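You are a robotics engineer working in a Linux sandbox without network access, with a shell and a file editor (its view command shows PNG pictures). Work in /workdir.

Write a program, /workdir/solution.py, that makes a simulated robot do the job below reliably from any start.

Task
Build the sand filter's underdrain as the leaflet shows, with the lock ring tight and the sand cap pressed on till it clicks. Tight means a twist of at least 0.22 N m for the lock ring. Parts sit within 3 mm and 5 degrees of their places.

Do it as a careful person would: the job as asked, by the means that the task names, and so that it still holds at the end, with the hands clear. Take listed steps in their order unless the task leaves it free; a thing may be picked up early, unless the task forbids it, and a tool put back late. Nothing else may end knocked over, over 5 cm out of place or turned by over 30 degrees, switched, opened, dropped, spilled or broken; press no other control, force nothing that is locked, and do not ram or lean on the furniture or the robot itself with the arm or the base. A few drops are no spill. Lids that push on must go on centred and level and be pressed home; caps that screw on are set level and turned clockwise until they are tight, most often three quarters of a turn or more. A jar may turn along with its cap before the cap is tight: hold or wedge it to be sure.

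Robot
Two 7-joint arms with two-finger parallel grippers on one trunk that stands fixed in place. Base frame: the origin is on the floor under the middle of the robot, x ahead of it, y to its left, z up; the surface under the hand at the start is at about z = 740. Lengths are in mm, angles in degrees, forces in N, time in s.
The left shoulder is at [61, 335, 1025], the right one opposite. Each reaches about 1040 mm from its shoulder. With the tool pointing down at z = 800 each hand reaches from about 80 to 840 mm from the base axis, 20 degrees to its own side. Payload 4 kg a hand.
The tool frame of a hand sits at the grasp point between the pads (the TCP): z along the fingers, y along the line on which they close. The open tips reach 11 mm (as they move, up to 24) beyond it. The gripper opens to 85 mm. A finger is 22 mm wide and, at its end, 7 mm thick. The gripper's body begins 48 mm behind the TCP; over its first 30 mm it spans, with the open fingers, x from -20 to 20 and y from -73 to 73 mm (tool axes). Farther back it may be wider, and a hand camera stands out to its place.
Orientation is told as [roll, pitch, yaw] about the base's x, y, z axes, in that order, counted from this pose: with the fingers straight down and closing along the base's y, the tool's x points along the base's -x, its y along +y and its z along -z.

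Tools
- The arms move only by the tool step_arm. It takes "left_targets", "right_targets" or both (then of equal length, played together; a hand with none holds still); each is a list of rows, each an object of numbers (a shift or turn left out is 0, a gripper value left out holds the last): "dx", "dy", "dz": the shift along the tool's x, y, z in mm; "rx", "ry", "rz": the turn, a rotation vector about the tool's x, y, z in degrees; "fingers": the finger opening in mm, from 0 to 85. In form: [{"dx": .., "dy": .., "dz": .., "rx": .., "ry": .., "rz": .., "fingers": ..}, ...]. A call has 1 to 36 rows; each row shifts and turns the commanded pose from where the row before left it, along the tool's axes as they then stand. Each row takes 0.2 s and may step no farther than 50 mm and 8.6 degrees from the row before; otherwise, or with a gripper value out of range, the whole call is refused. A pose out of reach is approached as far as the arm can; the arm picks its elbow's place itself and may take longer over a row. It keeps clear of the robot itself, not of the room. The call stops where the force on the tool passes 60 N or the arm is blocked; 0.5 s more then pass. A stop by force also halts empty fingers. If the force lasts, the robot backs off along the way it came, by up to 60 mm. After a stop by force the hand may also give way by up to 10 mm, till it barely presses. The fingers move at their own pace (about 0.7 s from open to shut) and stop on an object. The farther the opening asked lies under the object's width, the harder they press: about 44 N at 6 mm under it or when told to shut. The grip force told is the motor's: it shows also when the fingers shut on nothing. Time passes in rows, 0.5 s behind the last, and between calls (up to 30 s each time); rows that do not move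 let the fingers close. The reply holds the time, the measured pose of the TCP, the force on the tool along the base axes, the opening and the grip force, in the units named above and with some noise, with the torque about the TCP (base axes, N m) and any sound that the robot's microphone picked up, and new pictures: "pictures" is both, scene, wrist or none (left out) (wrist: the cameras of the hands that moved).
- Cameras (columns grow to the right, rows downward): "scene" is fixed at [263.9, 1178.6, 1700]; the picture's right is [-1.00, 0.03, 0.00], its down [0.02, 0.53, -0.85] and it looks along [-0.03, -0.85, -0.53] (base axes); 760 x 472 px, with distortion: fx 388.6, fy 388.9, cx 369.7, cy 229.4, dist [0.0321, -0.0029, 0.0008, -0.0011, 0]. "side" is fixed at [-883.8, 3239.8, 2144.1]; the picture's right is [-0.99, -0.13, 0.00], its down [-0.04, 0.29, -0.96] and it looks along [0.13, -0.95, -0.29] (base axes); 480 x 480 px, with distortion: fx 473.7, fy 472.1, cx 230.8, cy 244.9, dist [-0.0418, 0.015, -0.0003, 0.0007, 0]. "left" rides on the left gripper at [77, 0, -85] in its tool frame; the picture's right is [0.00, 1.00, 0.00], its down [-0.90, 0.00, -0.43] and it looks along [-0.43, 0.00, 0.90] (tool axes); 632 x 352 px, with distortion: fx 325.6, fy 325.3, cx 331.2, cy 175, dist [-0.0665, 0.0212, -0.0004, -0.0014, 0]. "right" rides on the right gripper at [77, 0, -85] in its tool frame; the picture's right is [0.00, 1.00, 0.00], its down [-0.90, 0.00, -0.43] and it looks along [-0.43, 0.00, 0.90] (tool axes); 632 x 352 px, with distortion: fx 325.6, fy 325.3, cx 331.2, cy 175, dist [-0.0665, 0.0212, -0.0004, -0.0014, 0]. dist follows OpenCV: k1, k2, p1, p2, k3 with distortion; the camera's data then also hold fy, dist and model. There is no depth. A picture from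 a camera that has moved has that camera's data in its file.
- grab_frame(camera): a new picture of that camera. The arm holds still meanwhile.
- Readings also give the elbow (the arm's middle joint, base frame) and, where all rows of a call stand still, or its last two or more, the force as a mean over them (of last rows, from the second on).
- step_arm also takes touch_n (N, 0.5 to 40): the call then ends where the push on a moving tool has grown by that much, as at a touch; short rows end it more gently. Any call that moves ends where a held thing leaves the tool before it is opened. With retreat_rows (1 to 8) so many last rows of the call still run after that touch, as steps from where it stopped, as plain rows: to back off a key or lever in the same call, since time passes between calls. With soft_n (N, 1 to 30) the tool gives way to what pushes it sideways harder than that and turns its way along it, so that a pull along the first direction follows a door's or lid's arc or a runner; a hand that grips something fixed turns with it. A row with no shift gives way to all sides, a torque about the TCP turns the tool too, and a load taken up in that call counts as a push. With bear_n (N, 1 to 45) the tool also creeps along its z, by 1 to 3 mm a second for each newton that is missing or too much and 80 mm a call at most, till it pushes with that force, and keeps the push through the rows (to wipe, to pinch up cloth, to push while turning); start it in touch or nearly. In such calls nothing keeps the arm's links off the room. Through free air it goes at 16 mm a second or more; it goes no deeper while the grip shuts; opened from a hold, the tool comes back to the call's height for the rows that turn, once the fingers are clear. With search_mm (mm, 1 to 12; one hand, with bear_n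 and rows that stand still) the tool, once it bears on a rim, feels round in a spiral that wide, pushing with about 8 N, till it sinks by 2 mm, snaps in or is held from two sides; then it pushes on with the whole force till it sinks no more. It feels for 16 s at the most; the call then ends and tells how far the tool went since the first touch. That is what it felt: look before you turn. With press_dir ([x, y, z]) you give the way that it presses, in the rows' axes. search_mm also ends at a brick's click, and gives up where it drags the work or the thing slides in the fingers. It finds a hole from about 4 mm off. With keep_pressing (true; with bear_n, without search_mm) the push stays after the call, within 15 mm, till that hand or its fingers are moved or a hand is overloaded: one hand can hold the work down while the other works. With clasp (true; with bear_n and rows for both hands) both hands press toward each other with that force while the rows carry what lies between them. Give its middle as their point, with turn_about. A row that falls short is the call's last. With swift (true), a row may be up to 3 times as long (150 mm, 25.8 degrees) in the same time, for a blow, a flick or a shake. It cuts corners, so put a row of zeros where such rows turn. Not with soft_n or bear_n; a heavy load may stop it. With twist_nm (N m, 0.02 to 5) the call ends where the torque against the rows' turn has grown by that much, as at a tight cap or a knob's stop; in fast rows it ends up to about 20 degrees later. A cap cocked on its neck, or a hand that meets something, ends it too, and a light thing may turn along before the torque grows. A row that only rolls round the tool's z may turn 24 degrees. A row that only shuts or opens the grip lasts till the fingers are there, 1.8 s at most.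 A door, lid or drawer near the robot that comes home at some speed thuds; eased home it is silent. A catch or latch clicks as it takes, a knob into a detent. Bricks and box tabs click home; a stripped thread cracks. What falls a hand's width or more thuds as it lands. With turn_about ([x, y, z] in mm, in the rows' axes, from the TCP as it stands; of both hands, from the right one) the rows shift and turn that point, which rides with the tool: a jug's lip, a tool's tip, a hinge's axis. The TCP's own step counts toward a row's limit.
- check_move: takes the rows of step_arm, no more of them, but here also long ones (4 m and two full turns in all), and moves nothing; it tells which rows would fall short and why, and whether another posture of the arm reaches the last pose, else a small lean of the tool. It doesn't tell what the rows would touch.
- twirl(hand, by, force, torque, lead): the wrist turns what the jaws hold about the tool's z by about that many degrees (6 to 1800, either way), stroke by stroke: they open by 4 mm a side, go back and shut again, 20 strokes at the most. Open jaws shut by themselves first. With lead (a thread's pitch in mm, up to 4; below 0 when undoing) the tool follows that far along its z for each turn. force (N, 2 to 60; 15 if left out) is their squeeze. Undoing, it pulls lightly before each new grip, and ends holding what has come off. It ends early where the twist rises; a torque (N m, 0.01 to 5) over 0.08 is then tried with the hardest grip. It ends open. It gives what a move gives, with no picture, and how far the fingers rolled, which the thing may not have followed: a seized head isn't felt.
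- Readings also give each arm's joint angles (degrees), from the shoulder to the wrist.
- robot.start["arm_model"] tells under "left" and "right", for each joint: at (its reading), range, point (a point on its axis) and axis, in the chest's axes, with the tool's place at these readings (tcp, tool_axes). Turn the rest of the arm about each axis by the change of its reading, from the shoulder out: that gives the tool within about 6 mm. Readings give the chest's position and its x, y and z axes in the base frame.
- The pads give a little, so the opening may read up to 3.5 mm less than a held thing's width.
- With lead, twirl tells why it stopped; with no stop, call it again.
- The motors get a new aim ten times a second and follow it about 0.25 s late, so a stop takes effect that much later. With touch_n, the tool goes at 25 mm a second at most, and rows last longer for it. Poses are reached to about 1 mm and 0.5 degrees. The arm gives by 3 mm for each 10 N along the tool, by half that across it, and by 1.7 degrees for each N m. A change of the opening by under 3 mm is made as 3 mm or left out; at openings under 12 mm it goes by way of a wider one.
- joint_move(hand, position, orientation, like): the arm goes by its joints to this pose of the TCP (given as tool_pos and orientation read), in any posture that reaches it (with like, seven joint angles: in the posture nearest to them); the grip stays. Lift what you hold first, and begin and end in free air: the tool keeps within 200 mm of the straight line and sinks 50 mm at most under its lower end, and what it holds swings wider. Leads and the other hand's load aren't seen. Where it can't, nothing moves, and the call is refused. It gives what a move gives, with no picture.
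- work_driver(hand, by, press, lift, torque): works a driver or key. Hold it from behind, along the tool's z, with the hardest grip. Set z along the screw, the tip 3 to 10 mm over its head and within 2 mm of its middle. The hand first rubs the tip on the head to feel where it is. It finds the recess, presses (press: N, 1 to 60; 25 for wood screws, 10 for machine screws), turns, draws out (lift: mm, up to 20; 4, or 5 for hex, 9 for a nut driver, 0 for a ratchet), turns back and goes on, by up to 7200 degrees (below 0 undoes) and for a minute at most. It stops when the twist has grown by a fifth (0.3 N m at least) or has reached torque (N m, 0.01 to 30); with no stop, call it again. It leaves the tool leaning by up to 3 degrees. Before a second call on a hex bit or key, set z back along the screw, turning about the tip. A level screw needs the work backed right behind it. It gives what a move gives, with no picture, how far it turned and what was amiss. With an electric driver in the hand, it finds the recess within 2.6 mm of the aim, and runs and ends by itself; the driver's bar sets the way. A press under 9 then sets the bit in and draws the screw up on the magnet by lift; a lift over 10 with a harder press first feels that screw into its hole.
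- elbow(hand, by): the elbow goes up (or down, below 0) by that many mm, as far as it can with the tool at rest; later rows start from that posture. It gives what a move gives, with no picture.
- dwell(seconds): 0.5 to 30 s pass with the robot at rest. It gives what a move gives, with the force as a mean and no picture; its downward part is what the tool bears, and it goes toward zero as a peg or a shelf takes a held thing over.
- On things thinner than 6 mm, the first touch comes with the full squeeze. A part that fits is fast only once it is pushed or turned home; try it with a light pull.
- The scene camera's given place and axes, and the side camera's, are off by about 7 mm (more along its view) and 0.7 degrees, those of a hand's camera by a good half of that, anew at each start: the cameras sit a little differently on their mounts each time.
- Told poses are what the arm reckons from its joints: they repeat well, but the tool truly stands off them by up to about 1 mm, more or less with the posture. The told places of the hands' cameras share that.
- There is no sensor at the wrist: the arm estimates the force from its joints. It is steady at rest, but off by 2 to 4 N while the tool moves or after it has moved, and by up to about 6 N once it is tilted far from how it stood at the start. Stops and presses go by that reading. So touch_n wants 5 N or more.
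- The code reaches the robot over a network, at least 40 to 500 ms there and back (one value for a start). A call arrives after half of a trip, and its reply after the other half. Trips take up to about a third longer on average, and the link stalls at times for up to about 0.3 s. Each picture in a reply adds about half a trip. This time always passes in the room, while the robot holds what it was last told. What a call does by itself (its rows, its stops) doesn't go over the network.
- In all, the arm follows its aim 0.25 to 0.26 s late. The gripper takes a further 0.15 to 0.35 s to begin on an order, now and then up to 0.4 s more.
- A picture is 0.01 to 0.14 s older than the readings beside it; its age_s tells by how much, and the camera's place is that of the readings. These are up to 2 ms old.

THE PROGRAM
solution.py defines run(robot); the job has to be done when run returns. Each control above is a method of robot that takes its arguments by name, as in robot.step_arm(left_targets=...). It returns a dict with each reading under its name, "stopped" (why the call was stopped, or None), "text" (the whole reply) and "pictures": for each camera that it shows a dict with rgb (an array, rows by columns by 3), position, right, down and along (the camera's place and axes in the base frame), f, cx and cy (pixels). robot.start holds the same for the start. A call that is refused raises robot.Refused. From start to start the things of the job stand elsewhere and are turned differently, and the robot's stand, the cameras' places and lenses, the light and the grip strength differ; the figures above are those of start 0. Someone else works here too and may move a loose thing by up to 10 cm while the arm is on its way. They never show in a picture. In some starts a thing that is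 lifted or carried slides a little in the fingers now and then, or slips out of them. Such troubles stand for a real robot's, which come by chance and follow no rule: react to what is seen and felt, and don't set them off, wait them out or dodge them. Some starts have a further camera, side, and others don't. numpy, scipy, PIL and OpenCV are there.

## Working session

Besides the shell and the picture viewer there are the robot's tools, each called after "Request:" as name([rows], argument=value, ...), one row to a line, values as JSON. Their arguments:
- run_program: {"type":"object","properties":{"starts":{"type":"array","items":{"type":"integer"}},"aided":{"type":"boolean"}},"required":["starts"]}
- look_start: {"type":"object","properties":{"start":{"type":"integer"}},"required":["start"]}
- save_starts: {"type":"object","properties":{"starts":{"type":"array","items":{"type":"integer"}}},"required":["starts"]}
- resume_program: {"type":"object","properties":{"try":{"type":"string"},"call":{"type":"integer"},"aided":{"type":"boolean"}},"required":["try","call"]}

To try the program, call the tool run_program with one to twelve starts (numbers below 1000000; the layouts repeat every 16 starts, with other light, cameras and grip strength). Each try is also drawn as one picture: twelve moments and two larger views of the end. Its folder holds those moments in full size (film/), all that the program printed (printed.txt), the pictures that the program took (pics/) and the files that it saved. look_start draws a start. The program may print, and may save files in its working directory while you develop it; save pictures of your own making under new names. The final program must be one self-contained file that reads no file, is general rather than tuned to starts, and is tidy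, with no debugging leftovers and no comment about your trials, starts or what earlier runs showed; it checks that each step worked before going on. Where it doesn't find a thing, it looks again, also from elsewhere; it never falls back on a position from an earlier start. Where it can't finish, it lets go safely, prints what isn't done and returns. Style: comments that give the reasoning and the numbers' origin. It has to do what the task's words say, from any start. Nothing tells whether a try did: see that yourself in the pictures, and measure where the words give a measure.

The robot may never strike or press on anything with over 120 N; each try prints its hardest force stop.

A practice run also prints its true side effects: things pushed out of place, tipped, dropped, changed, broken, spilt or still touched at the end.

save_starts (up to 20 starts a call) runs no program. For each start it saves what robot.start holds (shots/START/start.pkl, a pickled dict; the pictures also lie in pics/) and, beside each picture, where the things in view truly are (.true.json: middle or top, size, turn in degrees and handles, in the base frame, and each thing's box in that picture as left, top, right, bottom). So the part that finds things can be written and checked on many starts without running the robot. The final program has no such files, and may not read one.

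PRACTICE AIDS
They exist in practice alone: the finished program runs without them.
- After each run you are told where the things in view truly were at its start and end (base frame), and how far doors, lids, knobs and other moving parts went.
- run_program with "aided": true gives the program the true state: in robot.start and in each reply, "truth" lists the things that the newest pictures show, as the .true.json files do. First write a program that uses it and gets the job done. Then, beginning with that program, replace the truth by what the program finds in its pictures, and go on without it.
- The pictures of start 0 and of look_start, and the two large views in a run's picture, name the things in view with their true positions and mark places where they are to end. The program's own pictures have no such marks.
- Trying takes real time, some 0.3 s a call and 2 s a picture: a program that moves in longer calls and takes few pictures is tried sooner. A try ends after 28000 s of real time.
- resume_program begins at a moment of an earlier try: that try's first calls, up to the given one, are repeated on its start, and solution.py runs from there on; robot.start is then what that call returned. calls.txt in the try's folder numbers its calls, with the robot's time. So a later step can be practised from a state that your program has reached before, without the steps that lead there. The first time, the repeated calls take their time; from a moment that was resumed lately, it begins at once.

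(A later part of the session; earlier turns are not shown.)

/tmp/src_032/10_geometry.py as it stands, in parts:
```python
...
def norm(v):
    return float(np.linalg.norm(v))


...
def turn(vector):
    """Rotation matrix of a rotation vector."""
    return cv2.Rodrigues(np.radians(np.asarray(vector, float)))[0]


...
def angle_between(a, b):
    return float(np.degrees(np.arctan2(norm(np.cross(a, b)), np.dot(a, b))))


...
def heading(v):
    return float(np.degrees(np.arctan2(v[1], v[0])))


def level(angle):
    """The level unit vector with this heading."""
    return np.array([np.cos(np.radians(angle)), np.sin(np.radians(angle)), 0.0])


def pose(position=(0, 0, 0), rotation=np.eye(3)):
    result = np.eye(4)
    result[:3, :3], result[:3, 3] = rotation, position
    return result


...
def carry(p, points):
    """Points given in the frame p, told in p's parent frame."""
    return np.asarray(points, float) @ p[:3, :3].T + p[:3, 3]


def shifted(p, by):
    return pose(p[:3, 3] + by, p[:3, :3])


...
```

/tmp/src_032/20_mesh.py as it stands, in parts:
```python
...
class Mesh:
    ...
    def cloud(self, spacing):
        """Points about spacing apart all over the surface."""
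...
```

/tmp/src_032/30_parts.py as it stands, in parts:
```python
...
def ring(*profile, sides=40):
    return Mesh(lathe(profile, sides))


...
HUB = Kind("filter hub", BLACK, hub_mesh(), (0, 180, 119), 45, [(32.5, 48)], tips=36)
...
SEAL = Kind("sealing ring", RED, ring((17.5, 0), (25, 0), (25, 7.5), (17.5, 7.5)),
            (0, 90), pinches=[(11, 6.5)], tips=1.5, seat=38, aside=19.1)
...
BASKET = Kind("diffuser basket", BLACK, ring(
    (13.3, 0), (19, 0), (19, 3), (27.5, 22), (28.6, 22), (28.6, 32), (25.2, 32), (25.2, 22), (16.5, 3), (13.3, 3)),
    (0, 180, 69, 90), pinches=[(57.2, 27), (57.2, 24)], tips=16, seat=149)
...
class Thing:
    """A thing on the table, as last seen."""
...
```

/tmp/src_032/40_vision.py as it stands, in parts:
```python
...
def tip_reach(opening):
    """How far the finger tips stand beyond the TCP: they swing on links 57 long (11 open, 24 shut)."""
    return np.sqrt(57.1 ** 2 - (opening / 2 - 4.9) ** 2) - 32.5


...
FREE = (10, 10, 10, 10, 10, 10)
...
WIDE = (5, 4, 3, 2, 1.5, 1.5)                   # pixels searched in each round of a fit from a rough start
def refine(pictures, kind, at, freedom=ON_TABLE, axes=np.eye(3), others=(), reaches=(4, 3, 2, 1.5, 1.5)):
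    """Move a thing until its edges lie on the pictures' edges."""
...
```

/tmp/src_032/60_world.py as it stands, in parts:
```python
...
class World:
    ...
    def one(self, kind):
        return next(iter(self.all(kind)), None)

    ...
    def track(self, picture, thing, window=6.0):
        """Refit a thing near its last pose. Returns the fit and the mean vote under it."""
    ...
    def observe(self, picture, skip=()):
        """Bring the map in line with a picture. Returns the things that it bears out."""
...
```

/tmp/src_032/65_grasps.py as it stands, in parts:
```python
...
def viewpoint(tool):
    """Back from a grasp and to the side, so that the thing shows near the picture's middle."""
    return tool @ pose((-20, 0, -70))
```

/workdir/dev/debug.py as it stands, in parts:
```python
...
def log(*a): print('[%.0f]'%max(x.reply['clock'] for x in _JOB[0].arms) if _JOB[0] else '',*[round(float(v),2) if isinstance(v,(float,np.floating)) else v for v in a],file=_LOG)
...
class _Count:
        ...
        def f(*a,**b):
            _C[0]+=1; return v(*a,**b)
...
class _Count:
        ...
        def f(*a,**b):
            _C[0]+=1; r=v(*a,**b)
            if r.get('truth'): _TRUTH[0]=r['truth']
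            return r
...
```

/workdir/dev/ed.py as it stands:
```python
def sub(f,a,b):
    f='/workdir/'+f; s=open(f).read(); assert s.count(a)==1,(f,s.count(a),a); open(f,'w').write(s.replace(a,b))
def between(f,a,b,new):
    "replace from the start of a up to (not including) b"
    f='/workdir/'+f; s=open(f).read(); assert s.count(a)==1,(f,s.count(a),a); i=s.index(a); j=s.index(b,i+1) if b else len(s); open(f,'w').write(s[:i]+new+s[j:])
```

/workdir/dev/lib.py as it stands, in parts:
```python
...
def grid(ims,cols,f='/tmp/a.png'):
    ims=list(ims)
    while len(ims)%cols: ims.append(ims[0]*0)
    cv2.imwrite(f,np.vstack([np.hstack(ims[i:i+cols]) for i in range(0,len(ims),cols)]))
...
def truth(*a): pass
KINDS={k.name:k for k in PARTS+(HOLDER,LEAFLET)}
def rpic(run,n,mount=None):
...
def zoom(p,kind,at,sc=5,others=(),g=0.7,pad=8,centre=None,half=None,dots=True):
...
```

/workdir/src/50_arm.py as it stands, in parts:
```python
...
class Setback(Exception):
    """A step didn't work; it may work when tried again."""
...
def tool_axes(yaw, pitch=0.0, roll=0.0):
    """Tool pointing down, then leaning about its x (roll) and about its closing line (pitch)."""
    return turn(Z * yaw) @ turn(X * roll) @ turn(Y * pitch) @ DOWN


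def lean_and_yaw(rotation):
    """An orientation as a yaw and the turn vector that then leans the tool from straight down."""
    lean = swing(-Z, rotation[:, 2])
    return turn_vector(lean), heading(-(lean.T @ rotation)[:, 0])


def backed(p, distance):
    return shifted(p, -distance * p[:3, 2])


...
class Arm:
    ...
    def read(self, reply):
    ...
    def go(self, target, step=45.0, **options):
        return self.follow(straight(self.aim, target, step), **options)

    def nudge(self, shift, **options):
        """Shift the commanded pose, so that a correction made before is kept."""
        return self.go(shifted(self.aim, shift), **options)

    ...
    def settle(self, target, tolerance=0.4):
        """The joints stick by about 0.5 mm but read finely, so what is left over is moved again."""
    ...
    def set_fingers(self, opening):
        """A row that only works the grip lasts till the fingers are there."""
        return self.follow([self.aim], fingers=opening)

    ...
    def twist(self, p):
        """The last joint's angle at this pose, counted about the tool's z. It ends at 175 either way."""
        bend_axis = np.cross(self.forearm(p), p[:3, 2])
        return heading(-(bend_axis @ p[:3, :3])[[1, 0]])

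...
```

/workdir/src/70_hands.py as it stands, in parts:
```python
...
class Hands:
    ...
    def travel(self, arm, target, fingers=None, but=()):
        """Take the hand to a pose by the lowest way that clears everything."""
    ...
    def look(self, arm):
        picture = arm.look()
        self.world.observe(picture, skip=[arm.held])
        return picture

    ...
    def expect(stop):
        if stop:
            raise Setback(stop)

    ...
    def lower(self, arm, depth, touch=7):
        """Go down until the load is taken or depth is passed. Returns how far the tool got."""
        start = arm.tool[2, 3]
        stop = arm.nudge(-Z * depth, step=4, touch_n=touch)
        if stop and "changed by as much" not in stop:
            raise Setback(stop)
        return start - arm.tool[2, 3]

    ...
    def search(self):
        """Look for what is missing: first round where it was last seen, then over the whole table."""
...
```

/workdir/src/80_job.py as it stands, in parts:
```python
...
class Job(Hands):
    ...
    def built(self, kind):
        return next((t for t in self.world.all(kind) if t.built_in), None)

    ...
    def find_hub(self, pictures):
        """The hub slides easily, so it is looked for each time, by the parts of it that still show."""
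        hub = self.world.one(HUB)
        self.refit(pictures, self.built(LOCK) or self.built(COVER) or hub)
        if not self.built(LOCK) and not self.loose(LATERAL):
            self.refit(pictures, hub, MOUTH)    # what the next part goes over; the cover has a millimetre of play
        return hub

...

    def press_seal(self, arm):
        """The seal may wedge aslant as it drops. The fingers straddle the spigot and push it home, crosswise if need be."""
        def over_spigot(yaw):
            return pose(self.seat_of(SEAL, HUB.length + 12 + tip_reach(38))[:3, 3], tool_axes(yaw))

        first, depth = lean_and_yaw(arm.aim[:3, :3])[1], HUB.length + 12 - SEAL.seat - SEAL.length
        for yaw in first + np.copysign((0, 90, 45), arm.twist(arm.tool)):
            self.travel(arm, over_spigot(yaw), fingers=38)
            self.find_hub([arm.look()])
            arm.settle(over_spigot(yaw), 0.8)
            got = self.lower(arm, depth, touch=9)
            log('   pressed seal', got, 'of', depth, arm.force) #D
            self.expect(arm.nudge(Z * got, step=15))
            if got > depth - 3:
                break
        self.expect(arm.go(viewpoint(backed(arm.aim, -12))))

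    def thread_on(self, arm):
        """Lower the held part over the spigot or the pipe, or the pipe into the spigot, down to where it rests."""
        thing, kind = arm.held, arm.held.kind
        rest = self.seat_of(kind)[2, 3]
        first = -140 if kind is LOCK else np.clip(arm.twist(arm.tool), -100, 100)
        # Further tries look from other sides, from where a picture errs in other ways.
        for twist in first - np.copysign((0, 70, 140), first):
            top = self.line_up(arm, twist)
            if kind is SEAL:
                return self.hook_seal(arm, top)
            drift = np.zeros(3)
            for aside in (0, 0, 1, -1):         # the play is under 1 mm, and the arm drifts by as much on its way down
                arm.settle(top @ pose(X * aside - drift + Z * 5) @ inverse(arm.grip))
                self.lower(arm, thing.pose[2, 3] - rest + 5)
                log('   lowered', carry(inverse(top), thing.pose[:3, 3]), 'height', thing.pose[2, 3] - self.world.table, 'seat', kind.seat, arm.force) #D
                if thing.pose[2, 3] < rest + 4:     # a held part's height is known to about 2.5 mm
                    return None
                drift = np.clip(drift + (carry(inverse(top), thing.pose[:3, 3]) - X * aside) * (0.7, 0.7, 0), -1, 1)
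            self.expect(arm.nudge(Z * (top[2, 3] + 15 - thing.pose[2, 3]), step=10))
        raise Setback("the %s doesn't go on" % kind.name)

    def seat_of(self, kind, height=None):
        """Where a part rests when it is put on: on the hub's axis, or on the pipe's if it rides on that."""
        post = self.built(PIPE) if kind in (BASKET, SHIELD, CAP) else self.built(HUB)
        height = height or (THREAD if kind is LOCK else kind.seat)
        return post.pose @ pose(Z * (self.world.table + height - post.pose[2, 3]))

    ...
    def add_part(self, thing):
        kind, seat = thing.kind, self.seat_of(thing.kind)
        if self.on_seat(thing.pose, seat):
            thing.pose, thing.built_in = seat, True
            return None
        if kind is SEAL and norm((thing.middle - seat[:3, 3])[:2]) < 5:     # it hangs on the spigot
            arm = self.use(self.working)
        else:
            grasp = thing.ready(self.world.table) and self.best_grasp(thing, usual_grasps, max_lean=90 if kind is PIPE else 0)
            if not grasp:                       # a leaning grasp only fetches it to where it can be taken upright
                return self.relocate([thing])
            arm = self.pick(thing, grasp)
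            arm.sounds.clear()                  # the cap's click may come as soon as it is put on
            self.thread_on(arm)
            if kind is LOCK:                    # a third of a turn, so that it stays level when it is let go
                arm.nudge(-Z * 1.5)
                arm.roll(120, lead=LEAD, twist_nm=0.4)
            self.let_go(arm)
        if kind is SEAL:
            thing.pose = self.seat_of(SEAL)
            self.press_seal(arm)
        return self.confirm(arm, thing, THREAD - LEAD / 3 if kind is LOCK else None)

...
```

```bash
cd /workdir && cat src/10_geometry.py src/65_grasps.py; sed -n 236,252p src/80_job.py; grep -n "STATE\|SETBACK\|pressed seal\|PICK seal" runs/034_start114/log.txt | sed -n 1,60p
```

```text
import re
from collections import namedtuple
from contextlib import suppress
from itertools import islice, product

import numpy as np
import cv2
from scipy.optimize import least_squares
from scipy.spatial import ConvexHull


# ---------------------------------------------------------------------------
# Geometry. Lengths are in mm, angles in degrees, poses are 4 x 4 matrices.
# ---------------------------------------------------------------------------

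X, Y, Z = np.eye(3)
DOWN = np.diag([-1.0, 1.0, -1.0])       # tool axes at orientation [0, 0, 0]


def norm(v):
    return float(np.linalg.norm(v))


def unit(v):
    return np.asarray(v, float) / max(norm(v), 1e-12)


def wrap(angle, period=360.0):
    return (angle + period / 2) % period - period / 2


def turn(vector):
    """Rotation matrix of a rotation vector."""
    return cv2.Rodrigues(np.radians(np.asarray(vector, float)))[0]


def turn_vector(rotation):
    return np.degrees(cv2.Rodrigues(np.ascontiguousarray(rotation))[0].ravel())


def angle_between(a, b):
    return float(np.degrees(np.arctan2(norm(np.cross(a, b)), np.dot(a, b))))


def swing(a, b):
    """The shortest rotation that takes direction a to direction b."""
    return turn(unit(np.cross(a, b)) * angle_between(a, b))


def heading(v):
    return float(np.degrees(np.arctan2(v[1], v[0])))


def level(angle):
    """The level unit vector with this heading."""
    return np.array([np.cos(np.radians(angle)), np.sin(np.radians(angle)), 0.0])


def pose(position=(0, 0, 0), rotation=np.eye(3)):
    result = np.eye(4)
    result[:3, :3], result[:3, 3] = rotation, position
    return result


def inverse(p):
    return pose(-p[:3, :3].T @ p[:3, 3], p[:3, :3].T)


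def carry(p, points):
    """Points given in the frame p, told in p's parent frame."""
    return np.asarray(points, float) @ p[:3, :3].T + p[:3, 3]


def shifted(p, by):
    return pose(p[:3, 3] + by, p[:3, :3])


def blend(a, b, share):
    """The pose that lies this share of the way from a to b."""
    vector = turn_vector(b[:3, :3] @ a[:3, :3].T)
    return pose(a[:3, 3] + share * (b[:3, 3] - a[:3, 3]), turn(share * vector) @ a[:3, :3])


def alike(a, b, distance, angle):
    """Whether two poses lie within this distance and angle of each other."""
    off = inverse(a) @ b
    return norm(off[:3, 3]) < distance and norm(turn_vector(off[:3, :3])) < angle


def from_rpy(roll, pitch, yaw):
    return turn(Z * yaw) @ turn(Y * pitch) @ turn(X * roll) @ DOWN


def to_rpy(rotation):
    m = rotation @ DOWN
    angles = np.arctan2(m[2, 1], m[2, 2]), -np.arcsin(np.clip(m[2, 0], -1, 1)), np.arctan2(m[1, 0], m[0, 0])
    return [float(a) for a in np.degrees(angles)]


# ---------------------------------------------------------------------------
# Where the fingers can take a thing.
# ---------------------------------------------------------------------------

Grasp = namedtuple("Grasp", "cost arm tool width opening")
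LEANS = (0, 8, -8, 16, -16, 24, -24, 32, -32)


def standing_grasps(thing):
    """Tool poses round a thing that stands, each with its lean."""
    kind = thing.kind
    # The pipe is built in as it is taken, and only a lean with the camera up leaves the hub in view under it.
    for pitch in [p for p in LEANS if p >= 0 or kind is not PIPE]:
        for yaw in range(0, 360, 15):
            axes = tool_axes(yaw, pitch)
            # A leaning pad hangs lowest at one corner, so it meets the thing 5 mm from that corner.
            tip = (-6 * np.sign(round(axes[2, 0], 3)) * (not kind.aside), kind.aside, tip_reach(kind.width - 3))
            point = carry(thing.pose, Z * kind.tips) + Z * (11 - abs(tip[0])) * abs(axes[2, 0])
            yield abs(pitch), pose(point - axes @ tip, axes), kind.width


def lying_grasps(thing, table):
    """Tool poses across a lateral that lies. The only one without a lean has the camera over the knob."""
    width = thing.kind.width
    corners = np.array([(x, side * (w / 2 + 7), tip_reach(w)) for x in (-11, 11) for side in (-1, 1) for w in (width, width + 16)])
    for reverse in (0, 180):
        for pitch in LEANS:
            for roll in (0, 7, -7, 14, -14):
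                axes = tool_axes(heading(thing.axis) + reverse, pitch, roll)
                # The tips pass the axis by 11 mm if that keeps them 2 mm over the table, and by 4 at the least.
                tool = pose(thing.middle - axes[:, 2] * (tip_reach(width) - 11), axes)
                short = max(table + 2 - carry(tool, corners)[:, 2].min(), 0) / -axes[2, 2]
                if short < 7:
                    yield np.hypot(pitch, roll) + reverse / 180, backed(tool, short), width


def usual_grasps(thing, table):
    return lying_grasps(thing, table) if thing.kind is LATERAL else standing_grasps(thing)


def righting_pitch(kind, axis):
    """The tool's pitch at which a thing rests in its usual way, if it is held with its axis so."""
    angle = heading((-axis[2], -axis[0]))
    return min((wrap(sign * kind.tilts[0] - angle) for sign in (1, -1)), key=abs)


def odd_grasps(thing, table):
    """Tool poses across a thing that lies anyhow, each with a measure of how awkward it is to take and set right.

    Near the table the hand can lean by 45 degrees with the camera down and by 60 with it up."""
    kind, points = thing.kind, np.vstack([thing.cloud, carry(thing.pose, thing.kind.mesh.points)])
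    across = np.cross(Z, thing.axis) if 1 < thing.tilt < 179 else thing.pose[:3, 1]
    for line in (turn(thing.axis * spin) @ unit(across) for spin in range(0, 360, 15)):
        for way in (turn(line * pitch) @ -thing.axis for pitch in np.arange(0, 360, 7.5) if abs(line[2]) < 0.6):
            axes, lean = np.column_stack([np.cross(line, way), line, way]), angle_between(way, -Z)
            pitch = righting_pitch(kind, thing.axis @ axes)
            awkward = (lean + 0.7 * abs(pitch) + 3 * max(pitch - 60, -45 - pitch, 0) + 30 * abs(line[2])) / 2
            for n, (width, z) in enumerate(kind.pinches if lean < 61 else ()):
                # Where on the pads the thing is met: off their middle, and back from their tips. The last is the lowest corner.
                for aside, depth in ((0, 11), (0, 7), (0, 4), (-7 * np.sign(axes[2, 0]), 4)):
                    tool = pose(carry(thing.pose, Z * z) - axes @ (aside, kind.aside, tip_reach(width) - depth), axes)
                    boxes = hand_boxes(width + 6)
                    if lowest(boxes[:2], tool) > table + 1.5 and gap_to_boxes(boxes, carry(inverse(tool), points)) > 0.7:
                        yield awkward + 2 * n + (11 - depth + abs(aside)) / 2, tool, width
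                        break


def viewpoint(tool):
    """Back from a grasp and to the side, so that the thing shows near the picture's middle."""
    return tool @ pose((-20, 0, -70))


                grasp = grasps_by[arm]
                if grasp and blockers(n) in ([], [lateral]):
                    cost = grasp.cost + abs(arm.twist(tools[n]) - arm.twist(grasp.tool)) / 60 - 30 * self.in_star(lateral, hub.middle)
                    options.append((cost, lateral, grasp, n))
        if not options:
            in_the_way = [t for n in free for t in blockers(n) if t.kind is not LATERAL]
            return self.relocate(in_the_way + self.loose(LATERAL), able[0][0])
        _, lateral, grasp, n = min(options, key=lambda option: option[0])
        arm = self.pick(lateral, grasp)
        log('INSERT', n, 'twist', arm.twist(slot_tool(slots(hub.pose)[n]))) #D
        self.travel(arm, shifted(tools[n], Z * 40))
        picture = self.look(arm)
        self.check_grip(arm, picture)
        slot = slots(self.find_hub([picture]).pose)[n]
        if not alike(slot_tool(slot), tools[n], 15, 15):
            hub.built_in = bool(self.built(LATERAL))    # a bare hub is put back on the site
            raise Setback("the hub has been moved")
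43:[116] STATE s00 calls 55
44:[116] STATE s01 calls 55
46:[116] STATE s02 calls 55
58:[148] STATE s03 calls 68
69:[166] STATE s04 calls 81
86:[188] STATE s05 calls 97
102:[207] STATE s06 calls 112
120:[232] STATE s07 calls 129
123:[246] SETBACK the slotted lateral isn't where it was
124:[246] STATE s08 calls 133
138:[264] STATE s09 calls 142
153:[288] STATE s10 calls 156
171:[311] STATE s11 calls 173
189:[337] STATE s12 calls 190
201:[357] STATE s13 calls 202
219:[381] STATE s14 calls 219
231:[398] STATE s15 calls 231
249:[424] STATE s16 calls 248
285:[467] STATE s17 calls 280
286:[471] PICK sealing ring [ 413.65 -349.9   743.54] right cost 6.01 rpy [  0.  -0. 180.] twist 0.57
300:[495]    pressed seal 8.3 of 30.5 [-0.3 -0.8  4.2]
305:[502]    pressed seal 5.4 of 30.5 [2.6 1.2 0.5]
309:[504] SETBACK the spigot's mouth isn't where it was
310:[504] STATE s18 calls 307
313:[506] SETBACK the fingers can't get at the sealing ring
314:[506] STATE s19 calls 310
317:[519] SETBACK the fingers can't get at the sealing ring
318:[519] STATE s20 calls 313
321:[532] SETBACK the fingers can't get at the sealing ring
322:[532] STATE s21 calls 316
325:[544] SETBACK the fingers can't get at the sealing ring
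326:[544] STATE s22 calls 319
329:[556] SETBACK the fingers can't get at the sealing ring
330:[556] STATE s23 calls 322
333:[568] SETBACK the fingers can't get at the sealing ring
334:[568] STATE s24 calls 325
```

```bash
cd /workdir && sed -n 285,312p runs/034_start114/log.txt | cut -c1-260; cat runs/035*/printed.txt | head -20; grep -h "pressed seal" runs/03[0-4]*/log.txt | cut -c1-80; cat dev/debug.py | head -70
```

```text
[467] STATE s17 calls 280
[471] PICK sealing ring [ 413.65 -349.9   743.54] right cost 6.01 rpy [  0.  -0. 180.] twist 0.57
[476]   pic 83 right [ 393.5 -330.7  835.3]
[480]   pic 84 right [ 413.5 -331.   765. ]
[480]    at grasp 0.9 0.76 shift [-0.08  0.08  0.33] [-0.01 -1.62 -0.  ] in tool [-0.27 19.05 25.25] q [-1.3, 35.2, -1.4, 124.1, 2.6, 20.7, -2.2]
[481]    closed 10.0 42.9 [-0.5  0.2  0.9]
[485]   pic 85 right [417.9  18.4 852. ]
[485]    grip [-0.37 19.1  25.25] free 0.94 0.56 [-0.15  0.36  0.76] [-0.01 -0.44  0.  ] 10.0
[485]    refit hub cover 0.66 0.77 [461.44  32.46 764.09] moved [-0.9   1.55  0.  ] -0.0
[485]    refit spigot's mouth 0.95 1.0 [461.37  31.94 739.79] moved [-0.07 -0.51  0.  ] -0.0
[486]      settle [ 0.09  0.   -0.  ]
[493]   pic 86 right [461.7  32.4 837.3]
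[493]    refit hub cover 0.67 0.49 [461.43  32.03 764.09] moved [0.05 0.09 0.  ] -0.0
[493]    refit spigot's mouth 0.8 1.0 [461.07  31.16 739.79] moved [-0.36 -0.87  0.  ] -0.0
[494]      settle [ 0.07  0.06 -0.28]
[495]    pressed seal 8.3 of 30.5 [-0.3 -0.8  4.2]
[499]   pic 87 right [461.   31.1 839.1]
[499]    refit hub cover 0.7 0.48 [460.73  32.26 764.09] moved [-0.34  1.1   0.  ] -0.0
[499]    refit spigot's mouth 0.85 1.0 [460.97  31.32 739.79] moved [ 0.24 -0.94  0.  ] -0.0
[500]      settle [-0.03  0.12 -0.68]
[502]    pressed seal 5.4 of 30.5 [2.6 1.2 0.5]
[504]   pic 88 right [460.4  31.4 839.1]
[504]    refit hub cover 0.43 0.42 [463.78  38.22 764.09] moved [2.81 6.9  0.  ] -0.0
[504]    refit spigot's mouth 0.25 1.0 [464.31  39.52 739.79] moved [0.53 1.3  0.  ] -0.0
[504] SETBACK the spigot's mouth isn't where it was
[504] STATE s18 calls 307
[506]   pic 89 right [460.5  31.1 838.7]
[506] DRAG sealing ring [461.37  31.94 781.54] [-42.43 -42.43   0.  ] -0.07
mouth 0.83 [463.04  33.98 739.79] seal 0.95 off [ 0.85  1.59 59.37] tilt 19.6 high side -126
R 20 tips at 63.5 [-0.4 -2.3  2.8]
mouth 0.69 [463.6   34.6  739.79] seal 0.94 off [-0.87 -0.58 41.3 ] tilt 1.8 high side -87
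[502]    pressed seal 30.8 of 30.5 [-1.4 -2.7  0.5]
[534]    pressed seal 30.2 of 30.5 [ 1.6 -0.2 -0.1]
[483]    pressed seal 10.7 of 30.5 [ 2.8 -0.2  1.7]
[492]    pressed seal 27.6 of 30.5 [ 1.4 -0.9  5.8]
[462]    pressed seal 29.9 of 30.5 [-1.3 -1.6  3.1]
[492]    pressed seal 9.8 of 30.5 [-0.5  0.   1.6]
[500]    pressed seal 30.4 of 30.5 [ 0.8 -0.2  0.4]
[497]    pressed seal 30.0 of 30.5 [0.1 0.2 1.4]
[455]    pressed seal 30.7 of 30.5 [-1.   0.1  1.6]
[495]    pressed seal 29.6 of 30.5 [-0.8  0.8  2.3]
[580]    pressed seal 29.9 of 30.5 [0.6 0.1 0.2]
[593]    pressed seal 29.8 of 30.5 [0.4 2.1 1.2]
[558]    pressed seal 29.6 of 30.5 [-0.6 -0.5  1.5]
[426]    pressed seal 29.9 of 30.5 [ 1.2 -0.6  3.1]
[536]    pressed seal 29.4 of 30.5 [0.7 1.2 3. ]
[519]    pressed seal 29.7 of 30.5 [-2.6 -0.4  2.6]
[541]    pressed seal 29.5 of 30.5 [-2.4 -0.8  0.3]
[474]    pressed seal 29.9 of 30.5 [-1.4 -0.3  2. ]
[421]    pressed seal 29.7 of 30.5 [-0.3 -1.   5.8]
[430]    pressed seal 29.5 of 30.5 [-1.5 -0.3  2.8]
[516]    pressed seal 30.1 of 30.5 [ 0.2 -0.4  2.5]
[539]    pressed seal 30.0 of 30.5 [-0.2 -2.   2.4]
[426]    pressed seal 29.8 of 30.5 [ 0.  -2.5  1.4]
[454]    pressed seal 30.0 of 30.5 [-0.2  0.4  0.9]
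[524]    pressed seal 28.5 of 30.5 [-1.  -1.9  4.9]
[518]    pressed seal 8.2 of 30.5 [1.8 0.4 1.3]
[526]    pressed seal 28.9 of 30.5 [-0.6  2.3  1. ]
[432]    pressed seal 31.3 of 30.5 [ 0.1 -0.2  1.8]
[603]    pressed seal 29.8 of 30.5 [-0.1 -1.9  4.1]
[495]    pressed seal 8.3 of 30.5 [-0.3 -0.8  4.2]
[502]    pressed seal 5.4 of 30.5 [2.6 1.2 0.5]
[666]    pressed seal 30.5 of 30.5 [-0.3 -0.2  2. ]
# ---- dev only: logging
import pickle as _pk, time as _tm
np.set_printoptions(precision=2,suppress=True,linewidth=170)
_N=[0]; _JOB=[None]
_LOG=open('log.txt','w',buffering=1) if __name__!='solution' or True else None
def log(*a): print('[%.0f]'%max(x.reply['clock'] for x in _JOB[0].arms) if _JOB[0] else '',*[round(float(v),2) if isinstance(v,(float,np.floating)) else v for v in a],file=_LOG)
_look=Arm.look
def _look2(self):
    p=_look(self); _N[0]+=1; p.n=_N[0]
    w=_JOB[0].world
    d={k:v for k,v in p.data.items() if k!='rgb'}
    cv2.imwrite('p%03d.png'%p.n,np.asarray(p.data['rgb'])[:,:,::-1])
    _pk.dump(dict(data=d,tool=p.tool,opening=self.opening,mount=None if self.mount is GIVEN_MOUNT else self.mount,table=w.table,border=w.border,side=self.side,
        things=[(t.kind.name,t.pose,t.built_in,t.doubt,t is self.held) for t in w.things]),open('p%03d.pkl'%p.n,'wb'))
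    log('  pic',p.n,self.side,self.tool[:3,3])
    return p
Arm.look=_look2
_follow=Arm.follow
def _follow2(self,poses,fingers=None,**o):
    r=_follow(self,poses,fingers,**o)
    known=('left','right','chest','clock','stopped in')
    extra=[l for l in self.reply['text'].split('\n') if not l.startswith(known) or 'short' in l]
    if r and 'changed by as much' not in r: extra.append(r)
    if extra: log('   follow',self.side,o,self.tool[:3,3],'F',self.force,'open',self.opening,' | '.join(extra)[:330])
    return r
Arm.follow=_follow2
_call=Arm.call
def _call2(self,c,**a):
    r=_call(self,c,**a)
    log('   call',c,a,self.tool[:3,3],self.joints,'F',self.force,' | '.join(l for l in r['text'].split('\n') if not l.startswith(('left','right','chest','clock')))[:500]); return r
Arm.call=_call2
_init=Job.__init__
_C=[0]
class _Count:
    def __init__(s,r): s.r=r
    def __getattr__(s,k):
        v=getattr(s.r,k)
        if k in('start','Refused'): return v
        def f(*a,**b):
            _C[0]+=1; return v(*a,**b)
        return f
def _init2(self,robot): _init(self,_Count(robot)); _JOB[0]=self
Job.__init__=_init2
def dump_world(w):
    for t in w.things: log('    ',t.kind.name,t.middle,'tilt',angle_between(t.axis,Z),'yaw',heading(t.axis if t.kind is LATERAL else t.pose[:3,0]),'doubt',t.doubt)
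def save_state(job,name):
    w=job.world; extra={k:v for k,v in job.__dict__.items() if k not in ('robot','arms','left','right','world','working','misses')}
    _pk.dump(dict(table=w.table,border=w.border,things=[(t.kind.name,{k:v for k,v in t.__dict__.items() if k!='kind'}) for t in w.things],
      extra=extra,working=job.working and job.working.side,n=_N[0],arms=[(a.mount,getattr(a,'table',740),a.aim,(a.grip,a.bias),w.things.index(a.held) if a.held else None) for a in job.arms]),open(name+'.state','wb'))
    log('STATE',name,'calls',_C[0])
def load_state(job,s):
    K={k.name:k for k in PARTS+(HOLDER,LEAFLET)}; w=job.world; w.table,w.border=s['table'],s['border']; w.things=[]
    for n,d in s['things']: t=Thing(K[n],None); t.__dict__.update(d); w.things.append(t)
    for a,(m,t,aim,g,h) in zip(job.arms,s['arms']): a.mount,a.table,a.aim,(a.grip,a.bias),a.held=m,t,aim,g if isinstance(g,tuple) else (g,np.eye(4)),None if h is None else w.things[h]
    job.prepared=True
    for a in job.arms: a.pinched=a.opening
    job.__dict__.update(s['extra']); job.working=s['working'] and getattr(job,s['working']); _N[0]=s['n']
_TRUTH=[None]
class _Count:
    def __init__(s,r): s.r=r
    def __getattr__(s,k):
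        v=getattr(s.r,k)
        if k in('start','Refused'): return v
        def f(*a,**b):
            _C[0]+=1; r=v(*a,**b)
            if r.get('truth'): _TRUTH[0]=r['truth']
            return r
        return f
def truth(*names):
    t=_TRUTH[0]
```

```bash
cd /workdir && python3 - <<'E'
import sys; sys.path.insert(0,'dev')
from ed import *
between('src/80_job.py','    def press_seal(self, arm):','    def thread_on(self, arm):','''    def find_seal(self, picture):
        """Refit the seal on the spigot, where it may hang at any height and lean any way."""
        hub, seal = self.built(HUB), self.world.one(SEAL)
        leans = [np.zeros(3)] + [level(a) * 12 for a in range(0, 360, 60)]
        fit = max((refine([picture], SEAL, hub.pose @ pose(Z * up, turn(lean)), FREE, others=[hub], reaches=WIDE)
                   for up, lean in product((SEAL.seat, 48, 54, 58, 62), leans)), key=lambda f: f.support)
        log('   find seal', fit.support, fit.share, carry(fit.pose, SEAL.middle) - hub.pose[:3, 3], angle_between(fit.pose[:3, 2], Z)) #D
        truth('seal', 'filter hub') #D
        if fit.support < 0.6:
            seal.doubt = 30.0
            raise Setback("the sealing ring isn't on the spigot")
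        seal.pose = fit.pose

    def press_seal(self, arm):
        """The seal may catch aslant as it drops. The fingers straddle the spigot and push it home, one on its high side.

        They would slide off a side that still lies on the rim, so that is first pressed down with the shut fingers."""
        def over_spigot(yaw):
            return pose(self.seat_of(SEAL, HUB.length + 14 + tip_reach(38))[:3, 3], tool_axes(yaw))

        seal, yaw = self.world.one(SEAL), lean_and_yaw(arm.aim[:3, :3])[1]
        depth = HUB.length + 14 - SEAL.seat - SEAL.length
        for _ in range(5):
            self.travel(arm, over_spigot(yaw), fingers=38)
            picture = arm.look()
            self.find_seal(picture)
            self.find_hub([picture])
            high, on_rim = heading(-seal.axis), seal.cloud[:, 2].max() > self.world.table + HUB.length + 2
            if on_rim or seal.tilt > 8:
                yaw = min(high + 90, high - 90, key=lambda a: abs(arm.twist(over_spigot(a))))
            tool = shifted(over_spigot(yaw), level(high) * (20 if on_rim else 0))
            if on_rim:
                arm.set_fingers(0)
            self.travel(arm, tool)
            arm.settle(tool, 0.8)
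            got = self.lower(arm, depth, touch=9)
            log('   pressed seal', got, 'of', depth, arm.force, 'on rim', on_rim) #D
            self.expect(arm.nudge(Z * got, step=15))
            if on_rim:
                arm.set_fingers(38)
            elif got > depth - 3:
                break
        self.expect(arm.go(viewpoint(backed(arm.aim, -14))))

''')
sub('src/80_job.py',"if kind is SEAL and norm((thing.middle - seat[:3, 3])[:2]) < 5:     # it hangs on the spigot","if kind is SEAL and norm((thing.middle - seat[:3, 3])[:2]) < 10 and thing.tilt < 35:    # it hangs on the spigot")
E
cat dev/ed.py; grep -n "def press_seal" -A3 src/80_job.py; grep -n "def thread_on" src/80_job.py
grep -H "pressed seal" runs/03[0-4]*/log.txt | awk '$4<12' | cut -c1-90
grep -n "diffuser basket" -A4 runs/034_start113/log.txt | cut -c1-200 | sed -n 1,50p
```

```text
def sub(f,a,b):
    f='/workdir/'+f; s=open(f).read(); assert s.count(a)==1,(f,s.count(a),a); open(f,'w').write(s.replace(a,b))
def between(f,a,b,new):
    "replace from the start of a up to (not including) b"
    f='/workdir/'+f; s=open(f).read(); assert s.count(a)==1,(f,s.count(a),a); i=s.index(a); j=s.index(b,i+1) if b else len(s); open(f,'w').write(s[:i]+new+s[j:])
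319:    def press_seal(self, arm):
320-        """The seal may catch aslant as it drops. The fingers straddle the spigot and push it home, one on its high side.
321-
322-        They would slide off a side that still lies on the rim, so that is first pressed down with the shut fingers."""
350:    def thread_on(self, arm):
runs/030_start8/log.txt:[483]    pressed seal 10.7 of 30.5 [ 2.8 -0.2  1.7]
runs/031_start12/log.txt:[492]    pressed seal 9.8 of 30.5 [-0.5  0.   1.6]
runs/034_start111/log.txt:[518]    pressed seal 8.2 of 30.5 [1.8 0.4 1.3]
runs/034_start114/log.txt:[495]    pressed seal 8.3 of 30.5 [-0.3 -0.8  4.2]
runs/034_start114/log.txt:[502]    pressed seal 5.4 of 30.5 [2.6 1.2 0.5]
29:[145]      diffuser basket [ 767.09 -215.63  755.64] tilt 0.0 yaw 0.0 doubt 0.0
30-[145]      hub cover [ 467.97 -156.02  746.39] tilt 0.0 yaw 0.0 doubt 0.0
31-[145]      slotted lateral [498.1  157.7  753.64] tilt 90.0 yaw 171.08 doubt 0.0
32-[145]      slotted lateral [509.51  61.71 753.64] tilt 90.0 yaw -156.26 doubt 0.0
33-[145]      slotted lateral [605.42 257.99 753.64] tilt 90.0 yaw -88.28 doubt 0.0
--
384:[783] PICK diffuser basket [ 767.09 -215.63  755.64] right cost 16.12 rpy [   0.    8. -165.] twist -6.23
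385-[787]   pic 99 right [ 741.7 -221.6  842.7]
386:[787] SETBACK the diffuser basket isn't where it was
387-[787] STATE s22 calls 397
388-[790]   pic 100 right [ 741.8 -221.9  842.8]
389:[790] PICK diffuser basket [ 766.93 -216.03  755.64] right cost 16.87 rpy [  0.   8. 150.] twist 43.64
390-[794]   pic 101 right [ 743.5 -203.5  843.7]
391:[794] SETBACK the diffuser basket isn't where it was
392-[794] STATE s23 calls 402
393-[797]   pic 102 right [ 743.5 -203.5  843.6]
394:[797] PICK diffuser basket [ 766.61 -216.11  755.64] right cost 17.11 rpy [   0.    8. -120.] twist -55.33
395-[802]   pic 103 right [ 753.5 -239.1  843.3]
396-[806]   pic 104 right [ 768.7 -212.8  776.4]
397-[806]    at grasp 0.89 1.0 shift [ 0.66 -0.05 -0.47] [ 0.04 -0.54  0.  ] in tool [-8.92 -0.29 35.85] q [14.9, 69.7, 29.5, 40.1, -36.3, 71.4, 66.5]
398-[809]    closed 57.2 24.3 [-0.3 -1.7  4.4]
--
406:[818] PICK diffuser basket [ 720.78 -219.95  755.64] right cost 0.1 rpy [   0.   -0. -165.] twist -5.24
407-[822]   pic 107 right [ 701.3 -224.7  845. ]
408-[826]   pic 108 right [ 720.8 -220.5  775.2]
409-[826]    at grasp 0.9 1.0 shift [-0.03  0.3   0.16] [ 0.02 -0.82  0.  ] in tool [ 0.19 -0.75 35.56] q [23.0, 68.1, 40.8, 48.8, -39.0, 73.7, 22.8]
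410-[828]    closed 57.2 24.3 [-1.2 -0.7  2.7]
--
422:[847]       TRUE {'name': 'diffuser basket', 'centre': [551.0, -34.0, 905.0], 'size': [58.0, 57.0, 32.0], 'yaw': 39.0, 'tilt': 0, 'foot_top_z': [889.0, 921.0]}
423-[847] STATE s25 calls 433
424-[852] PICK diffuser shield [479.95 239.66 746.14] left cost 6.04 rpy [  0.  -0. 165.] twist 2.14
425-[855]   pic 111 left [460.9 245.  837.6]
426-[860]   pic 112 left [480.  239.7 768.1]
--
484:[932]       TRUE {'name': 'diffuser basket', 'centre': [551.0, -34.0, 905.0], 'size': [58.0, 57.0, 32.0], 'yaw': 39.0, 'tilt': 0, 'foot_top_z': [889.0, 921.0]}
485-[932]       TRUE {'name': 'diffuser shield', 'centre': [550.0, -34.0, 927.0], 'size': [58.0, 58.0, 12.0], 'yaw': -86.0, 'tilt': 0, 'foot_top_z': [921.0, 933.0]}
486-[932]       TRUE {'name': 'lock ring', 'centre': [551.0, -34.0, 794.0], 'size': [56.0, 56.0, 16.0], 'yaw': 157.0, 'tilt': 0, 'foot_top_z': [786.0, 802.0]}
487-[932]       TRUE {'name': 'sand cap', 'centre': [551.0, -34.0, 949.0], 'size': [33.0, 33.0, 23.0], 'yaw': -66.0, 'tilt': 0, 'foot_top_z': [937.0, 960.0]}
488-[932] STATE s29 calls 478
```

```bash
cd /workdir && cat dev/lib.py | head -60; for r in 030_start8 031_start12 034_start111 034_start114; do echo $r; grep -n "STATE\|PICK sealing" runs/$r/log.txt | grep -B1 "PICK sealing" | cut -c1-80; done; sed -n 280,300p runs/034_start114/calls.txt | cut -c1-150
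```

```text
import pickle,json,glob,time,sys,os
for _f in sorted(glob.glob('/workdir/src/*.py')): exec(compile(open(_f).read(),_f,'exec'))
np.set_printoptions(precision=2,suppress=True,linewidth=160)
PAL=np.array([(255,255,255),(200,150,170),(30,30,30),(0,0,255),(0,140,255),(0,230,230),(0,200,0),(255,60,0),(120,110,50),(90,0,90)],np.uint8)
def load(f): return pickle.load(open(f,'rb'))
def start_pic(s,h):
    st=load(f'/workdir/shots/{s}/start.pkl')
    return Picture(st['pictures'][h],pose(st[h+'_tool_pos'],from_rpy(*st[h+'_orientation'])),st[h+'_opening'],GIVEN_MOUNT)
def overlay(p,items,sc=1,cls=False):
    im=PAL[p.classes] if cls else np.ascontiguousarray(p.data['rgb'][:,:,::-1])
    im=cv2.resize(im,None,fx=sc,fy=sc,interpolation=cv2.INTER_CUBIC)
    for k,at in items:
        e=p.edges(k,at,2)
        for q,o in zip(p.project(e.points),e.offset): cv2.circle(im,tuple(np.round((q+.5)*sc-.5).astype(int).tolist()),0 if sc<2 else 1,(0,255,255) if abs(o)<1 else (255,0,255),-1)
    return im
def grid(ims,cols,f='/tmp/a.png'):
    ims=list(ims)
    while len(ims)%cols: ims.append(ims[0]*0)
    cv2.imwrite(f,np.vstack([np.hstack(ims[i:i+cols]) for i in range(0,len(ims),cols)]))
def log(*a): pass
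def truth(*a): pass
KINDS={k.name:k for k in PARTS+(HOLDER,LEAFLET)}
def rpic(run,n,mount=None):
    "picture n of a run, and the World as it stood before it"
    f='/workdir/runs/%s/p%03d'%(run,n); d=load(f+'.pkl'); data=dict(d['data'],rgb=cv2.imread(f+'.png')[:,:,::-1].copy())
    p=Picture(data,d['tool'],d['opening'],mount if mount is not None else GIVEN_MOUNT if d['mount'] is None else d['mount']); p.side=d['side']; p.n=n; p.opening=d['opening']; p.mount=d['mount']
    w=World(); w.table,w.border=d['table'],d['border']; w.held=None
    for n_,at,b,dd,h in d['things']:
        t=Thing(KINDS[n_],at); t.built_in,t.doubt=b,dd; w.things.append(t)
        if h: w.held=t
    return p,w
def zoom(p,kind,at,sc=5,others=(),g=0.7,pad=8,centre=None,half=None,dots=True):
    px=p.project(carry(at,kind.mesh.points)); lo=px.min(0)-pad; hi=px.max(0)+pad
    if half: c=p.project(carry(at,[kind.middle if centre is None else centre]))[0]; lo,hi=c-half,c+half
    lo=np.floor(lo).astype(int); sz=(np.array([2*half]*2) if half else np.ceil(hi).astype(int)-lo)
    im=np.ascontiguousarray(p.data['rgb'][:,:,::-1]); im=cut(im,lo,sz[::-1]); im=(255*(im/255.)**g).astype(np.uint8)
    im=cv2.resize(im,None,fx=sc,fy=sc,interpolation=cv2.INTER_CUBIC)
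    e=p.edges(kind,at,2,others)
    if dots:
        for q,o,w_,c in zip(p.project(e.points),e.offset,e.weight,e.contour): cv2.circle(im,tuple(np.round((q-lo+.5)*sc-.5).astype(int).tolist()),1,((0,255,255) if c else (0,255,0)) if abs(o)<1 and w_>.3 else (255,0,255),-1)
    return im
030_start8
242:[450] STATE s15 calls 233
243:[454] PICK sealing ring [ 441.91 -340.71  742.66] right cost 6.04 rpy [  0. 
031_start12
215:[455] STATE s12 calls 218
216:[455] PICK sealing ring [ 399.92 -457.74  744.13] right cost 0.04 rpy [  0. 
034_start111
46:[138] STATE s02 calls 56
47:[138] PICK sealing ring [563.01 -62.82 743.24] right cost 6.01 rpy [   0.   -
--
260:[491] STATE s15 calls 266
261:[491] PICK sealing ring [ 519.36 -179.91  743.24] right cost 0.18 rpy [   0.
034_start114
285:[467] STATE s17 calls 280
286:[471] PICK sealing ring [ 413.65 -349.9   743.54] right cost 6.01 rpy [  0. 
280 467.0 s grab_frame
281 470.9 s step_arm
282 475.9 s step_arm
283 476.0 s grab_frame
284 479.8 s step_arm
285 479.9 s grab_frame
286 481.2 s step_arm
287 481.9 s step_arm
288 484.6 s step_arm
289 484.7 s grab_frame
290 485.8 s step_arm
291 487.0 s step_arm
292 487.8 s step_arm
293 489.2 s step_arm
294 490.4 s step_arm
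295 491.8 s step_arm
296 492.9 s step_arm
297 493.0 s grab_frame
298 493.9 s step_arm
299 495.4 s step_arm
300 496.1 s step_arm
```

```bash
cd /workdir && export OMP_NUM_THREADS=1 OPENBLAS_NUM_THREADS=1 && python3 - <<'E'
exec(open('dev/lib.py').read())
ims=[]
for run,n in (('034_start113',99),('034_start113',101),('034_start111',94)):
    p,w=rpic(run,n); t=w.one(BASKET); before=t.pose.copy()
    fit,vote=w.track(p,t); print(run,n,'track',round(fit.support,2),round(fit.share,2),round(vote,2),fit.pose[:3,3]-before[:3,3])
    c=w.observe(p); print('  confirmed',t in c,'doubt',t.doubt,t.pose[:3,3]-before[:3,3],t.tilt,t.yaw, Thing(BASKET,before).yaw)
    ims.append(zoom(p,BASKET,before,3,half=80))
grid(ims,3)
E
for r in 030_start8:233 031_start12:218 034_start111:266; do echo $r; awk -v a=${r#*:} '$1>a && $1<a+21' runs/${r%:*}/calls.txt | awk '{printf "%s:%s ",$1,substr($4,1,4)}'; echo; done
```

```text
034_start113 99 track 0.62 1.0 0.94 [-0.28 -0.17  0.  ]
  confirmed False doubt 0.0 [0. 0. 0.] 0.0 0.0 0.0
034_start113 101 track 0.61 1.0 0.93 [-0.42 -0.27  0.  ]
  confirmed False doubt 0.0 [0. 0. 0.] 0.0 0.0 0.0
034_start111 94 track 0.59 1.0 0.92 [ 0.07 -1.24  0.  ]
  confirmed False doubt 0.0 [0. 0. 0.] 0.0 0.0 0.0
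030_start8:233
234:step 235:step 236:grab 237:step 238:grab 239:step 240:step 241:step 242:grab 243:step 244:step 245:step 246:step 247:step 248:step 249:step 250:step 251:grab 252:step 253:step 
031_start12:218
219:step 220:grab 221:step 222:grab 223:step 224:step 225:step 226:grab 227:step 228:step 229:step 230:step 231:step 232:step 233:step 234:step 235:step 236:step 237:grab 238:step 
034_start111:266
267:step 268:grab 269:step 270:grab 271:step 272:step 273:step 274:grab 275:step 276:step 277:step 278:step 279:step 280:step 281:step 282:step 283:step 284:step 285:grab 286:step 
```

View /tmp/a.png

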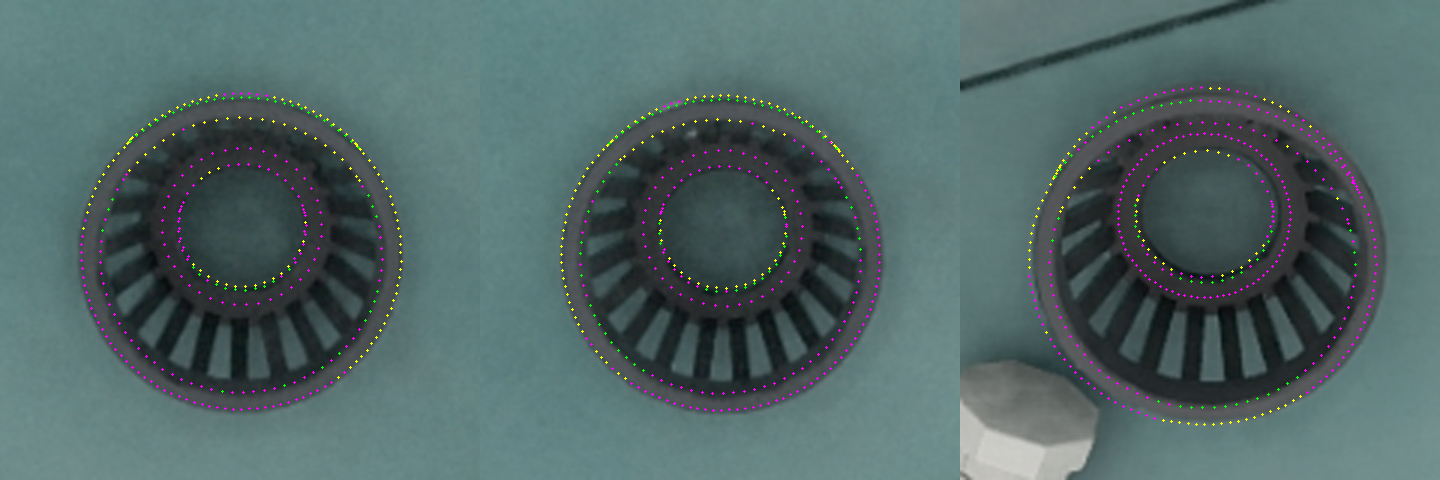

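```bash
cd /workdir && export OMP_NUM_THREADS=1 OPENBLAS_NUM_THREADS=1 && python3 - <<'E'
exec(open('dev/lib.py').read())
cases=[]
for f in sorted(glob.glob('runs/03[0-4]*/log.txt')):
    L=open(f).read().split('\n')
    for i,l in enumerate(L):
        if 'PICK diffuser basket' in l:
            m=[re.search(r'pic (\d+)',x) for x in L[i+1:i+6]]; m=[x for x in m if x]
            if m: cases.append((f.split('/')[1],int(m[0].group(1))))
P=[rpic(*c) for c in cases]
print(len(P))
def mk(R,r,h,H): return ring((h, 0), (19, 0), (19, 3), (27.5, 22), (R, 22), (R, H), (r, H), (r, 22), (16.5, 3), (h, 3))
for R,r,h,H in [(28.6,25.2,13.3,32),(28.8,25.2,13.3,32),(29,25.2,13.3,32),(29.2,25.2,13.3,32),(29,25.6,13.3,32),(29,24.8,13.3,32),(29,25.2,12.9,32),(29,25.2,13.7,32)]:
    BASKET.mesh=mk(R,r,h,H); s=[]
    for p,w in P:
        fit,v=w.track(p,w.one(BASKET))
        if v>0.5: s.append(fit.support)
    s=np.sort(s); print(R,r,h,H,len(s),'mean %.3f'%s.mean(),s[:6])
E
```

```text
37
28.6 25.2 13.3 32 37 mean 0.775 [0.59 0.61 0.62 0.65 0.66 0.67]
28.8 25.2 13.3 32 37 mean 0.822 [0.72 0.72 0.73 0.73 0.76 0.78]
29 25.2 13.3 32 37 mean 0.803 [0.67 0.68 0.72 0.74 0.74 0.75]
29.2 25.2 13.3 32 37 mean 0.732 [0.54 0.59 0.61 0.62 0.63 0.67]
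29 25.6 13.3 32 37 mean 0.868 [0.67 0.71 0.79 0.81 0.81 0.81]
29 24.8 13.3 32 37 mean 0.773 [0.58 0.61 0.66 0.69 0.69 0.69]
29 25.2 12.9 32 37 mean 0.822 [0.62 0.69 0.74 0.74 0.75 0.77]
29 25.2 13.7 32 37 mean 0.751 [0.59 0.67 0.67 0.67 0.7  0.71]
```

```bash
cd /workdir && export OMP_NUM_THREADS=1 OPENBLAS_NUM_THREADS=1 && cat > /tmp/bk.py <<'E'
exec(open('dev/lib.py').read())
cases=[]
for f in sorted(glob.glob('runs/03[0-4]*/log.txt')):
    L=open(f).read().split('\n')
    for i,l in enumerate(L):
        if 'PICK diffuser basket' in l:
            m=[re.search(r'pic (\d+)',x) for x in L[i+1:i+6]]; m=[x for x in m if x]
            if m: cases.append((f.split('/')[1],int(m[0].group(1))))
P=[rpic(*c) for c in cases]
def mk(R,r,h,H): return ring((h, 0), (19, 0), (19, 3), (27.5, 22), (R, 22), (R, H), (r, H), (r, 22), (16.5, 3), (h, 3))
for R,r,h,H in [(28.8,25.6,13.3,32),(28.8,25.6,13.0,32),(28.9,25.6,13.0,32),(28.9,25.8,13.0,32),(28.9,26,13.0,32),(28.8,25.8,13.1,32),(28.9,25.8,12.8,32)]:
    BASKET.mesh=mk(R,r,h,H); s=[]
    for p,w in P:
        fit,v=w.track(p,w.one(BASKET))
        if v>0.5: s.append(fit.support)
    s=np.sort(s); print(R,r,h,H,len(s),'mean %.3f'%s.mean(),s[:6])
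E
python3 /tmp/bk.py
# lowest track supports of all kinds at the pick viewpoint
python3 - <<'E'
exec(open('dev/lib.py').read())
import collections
S=collections.defaultdict(list)
for f in sorted(glob.glob('runs/03[0-4]*/log.txt')):
    L=open(f).read().split('\n')
    for i,l in enumerate(L):
        m0=re.search(r'PICK ([a-z ]+) \[\s*(\S+)\s+(\S+)\s+(\S+?)\s*\]',l)
        if m0 and m0.group(1)!='slotted lateral':
            m=[re.search(r'pic (\d+)',x) for x in L[i+1:i+6]]; m=[x for x in m if x]
            if m:
                p,w=rpic(f.split('/')[1],int(m[0].group(1))); t=w.one(KINDS[m0.group(1)])
                fit,v=w.track(p,t)
                if v>0.4: S[m0.group(1)].append(round(fit.support,2))
for k,v in S.items(): print(k,len(v),np.mean(v).round(2),np.sort(v)[:7])
E
```

```text
28.8 25.6 13.3 32 37 mean 0.890 [0.76 0.77 0.79 0.81 0.82 0.85]
28.8 25.6 13.0 32 37 mean 0.918 [0.8  0.8  0.8  0.85 0.86 0.87]
28.9 25.6 13.0 32 37 mean 0.913 [0.76 0.78 0.83 0.84 0.85 0.86]
28.9 25.8 13.0 32 37 mean 0.918 [0.76 0.77 0.85 0.85 0.85 0.87]
28.9 26 13.0 32 37 mean 0.912 [0.71 0.74 0.83 0.84 0.86 0.87]
28.8 25.8 13.1 32 37 mean 0.924 [0.8  0.82 0.84 0.85 0.86 0.87]
28.9 25.8 12.8 32 37 mean 0.914 [0.75 0.76 0.85 0.85 0.86 0.86]
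diffuser basket 37 0.78 [0.59 0.61 0.62 0.65 0.66 0.67 0.68]
filter hub 29 0.8 [0.69 0.72 0.72 0.72 0.73 0.73 0.73]
hub cover 36 0.92 [0.78 0.84 0.88 0.89 0.91 0.91 0.91]
sealing ring 39 0.87 [0.79 0.79 0.82 0.82 0.82 0.82 0.85]
lock ring 30 0.86 [0.8  0.81 0.81 0.82 0.82 0.83 0.84]
standpipe 29 0.92 [0.7  0.83 0.84 0.89 0.9  0.9  0.9 ]
diffuser shield 36 0.84 [0.68 0.69 0.72 0.73 0.74 0.74 0.75]
sand cap 31 0.96 [0.78 0.91 0.92 0.93 0.94 0.94 0.94]
```

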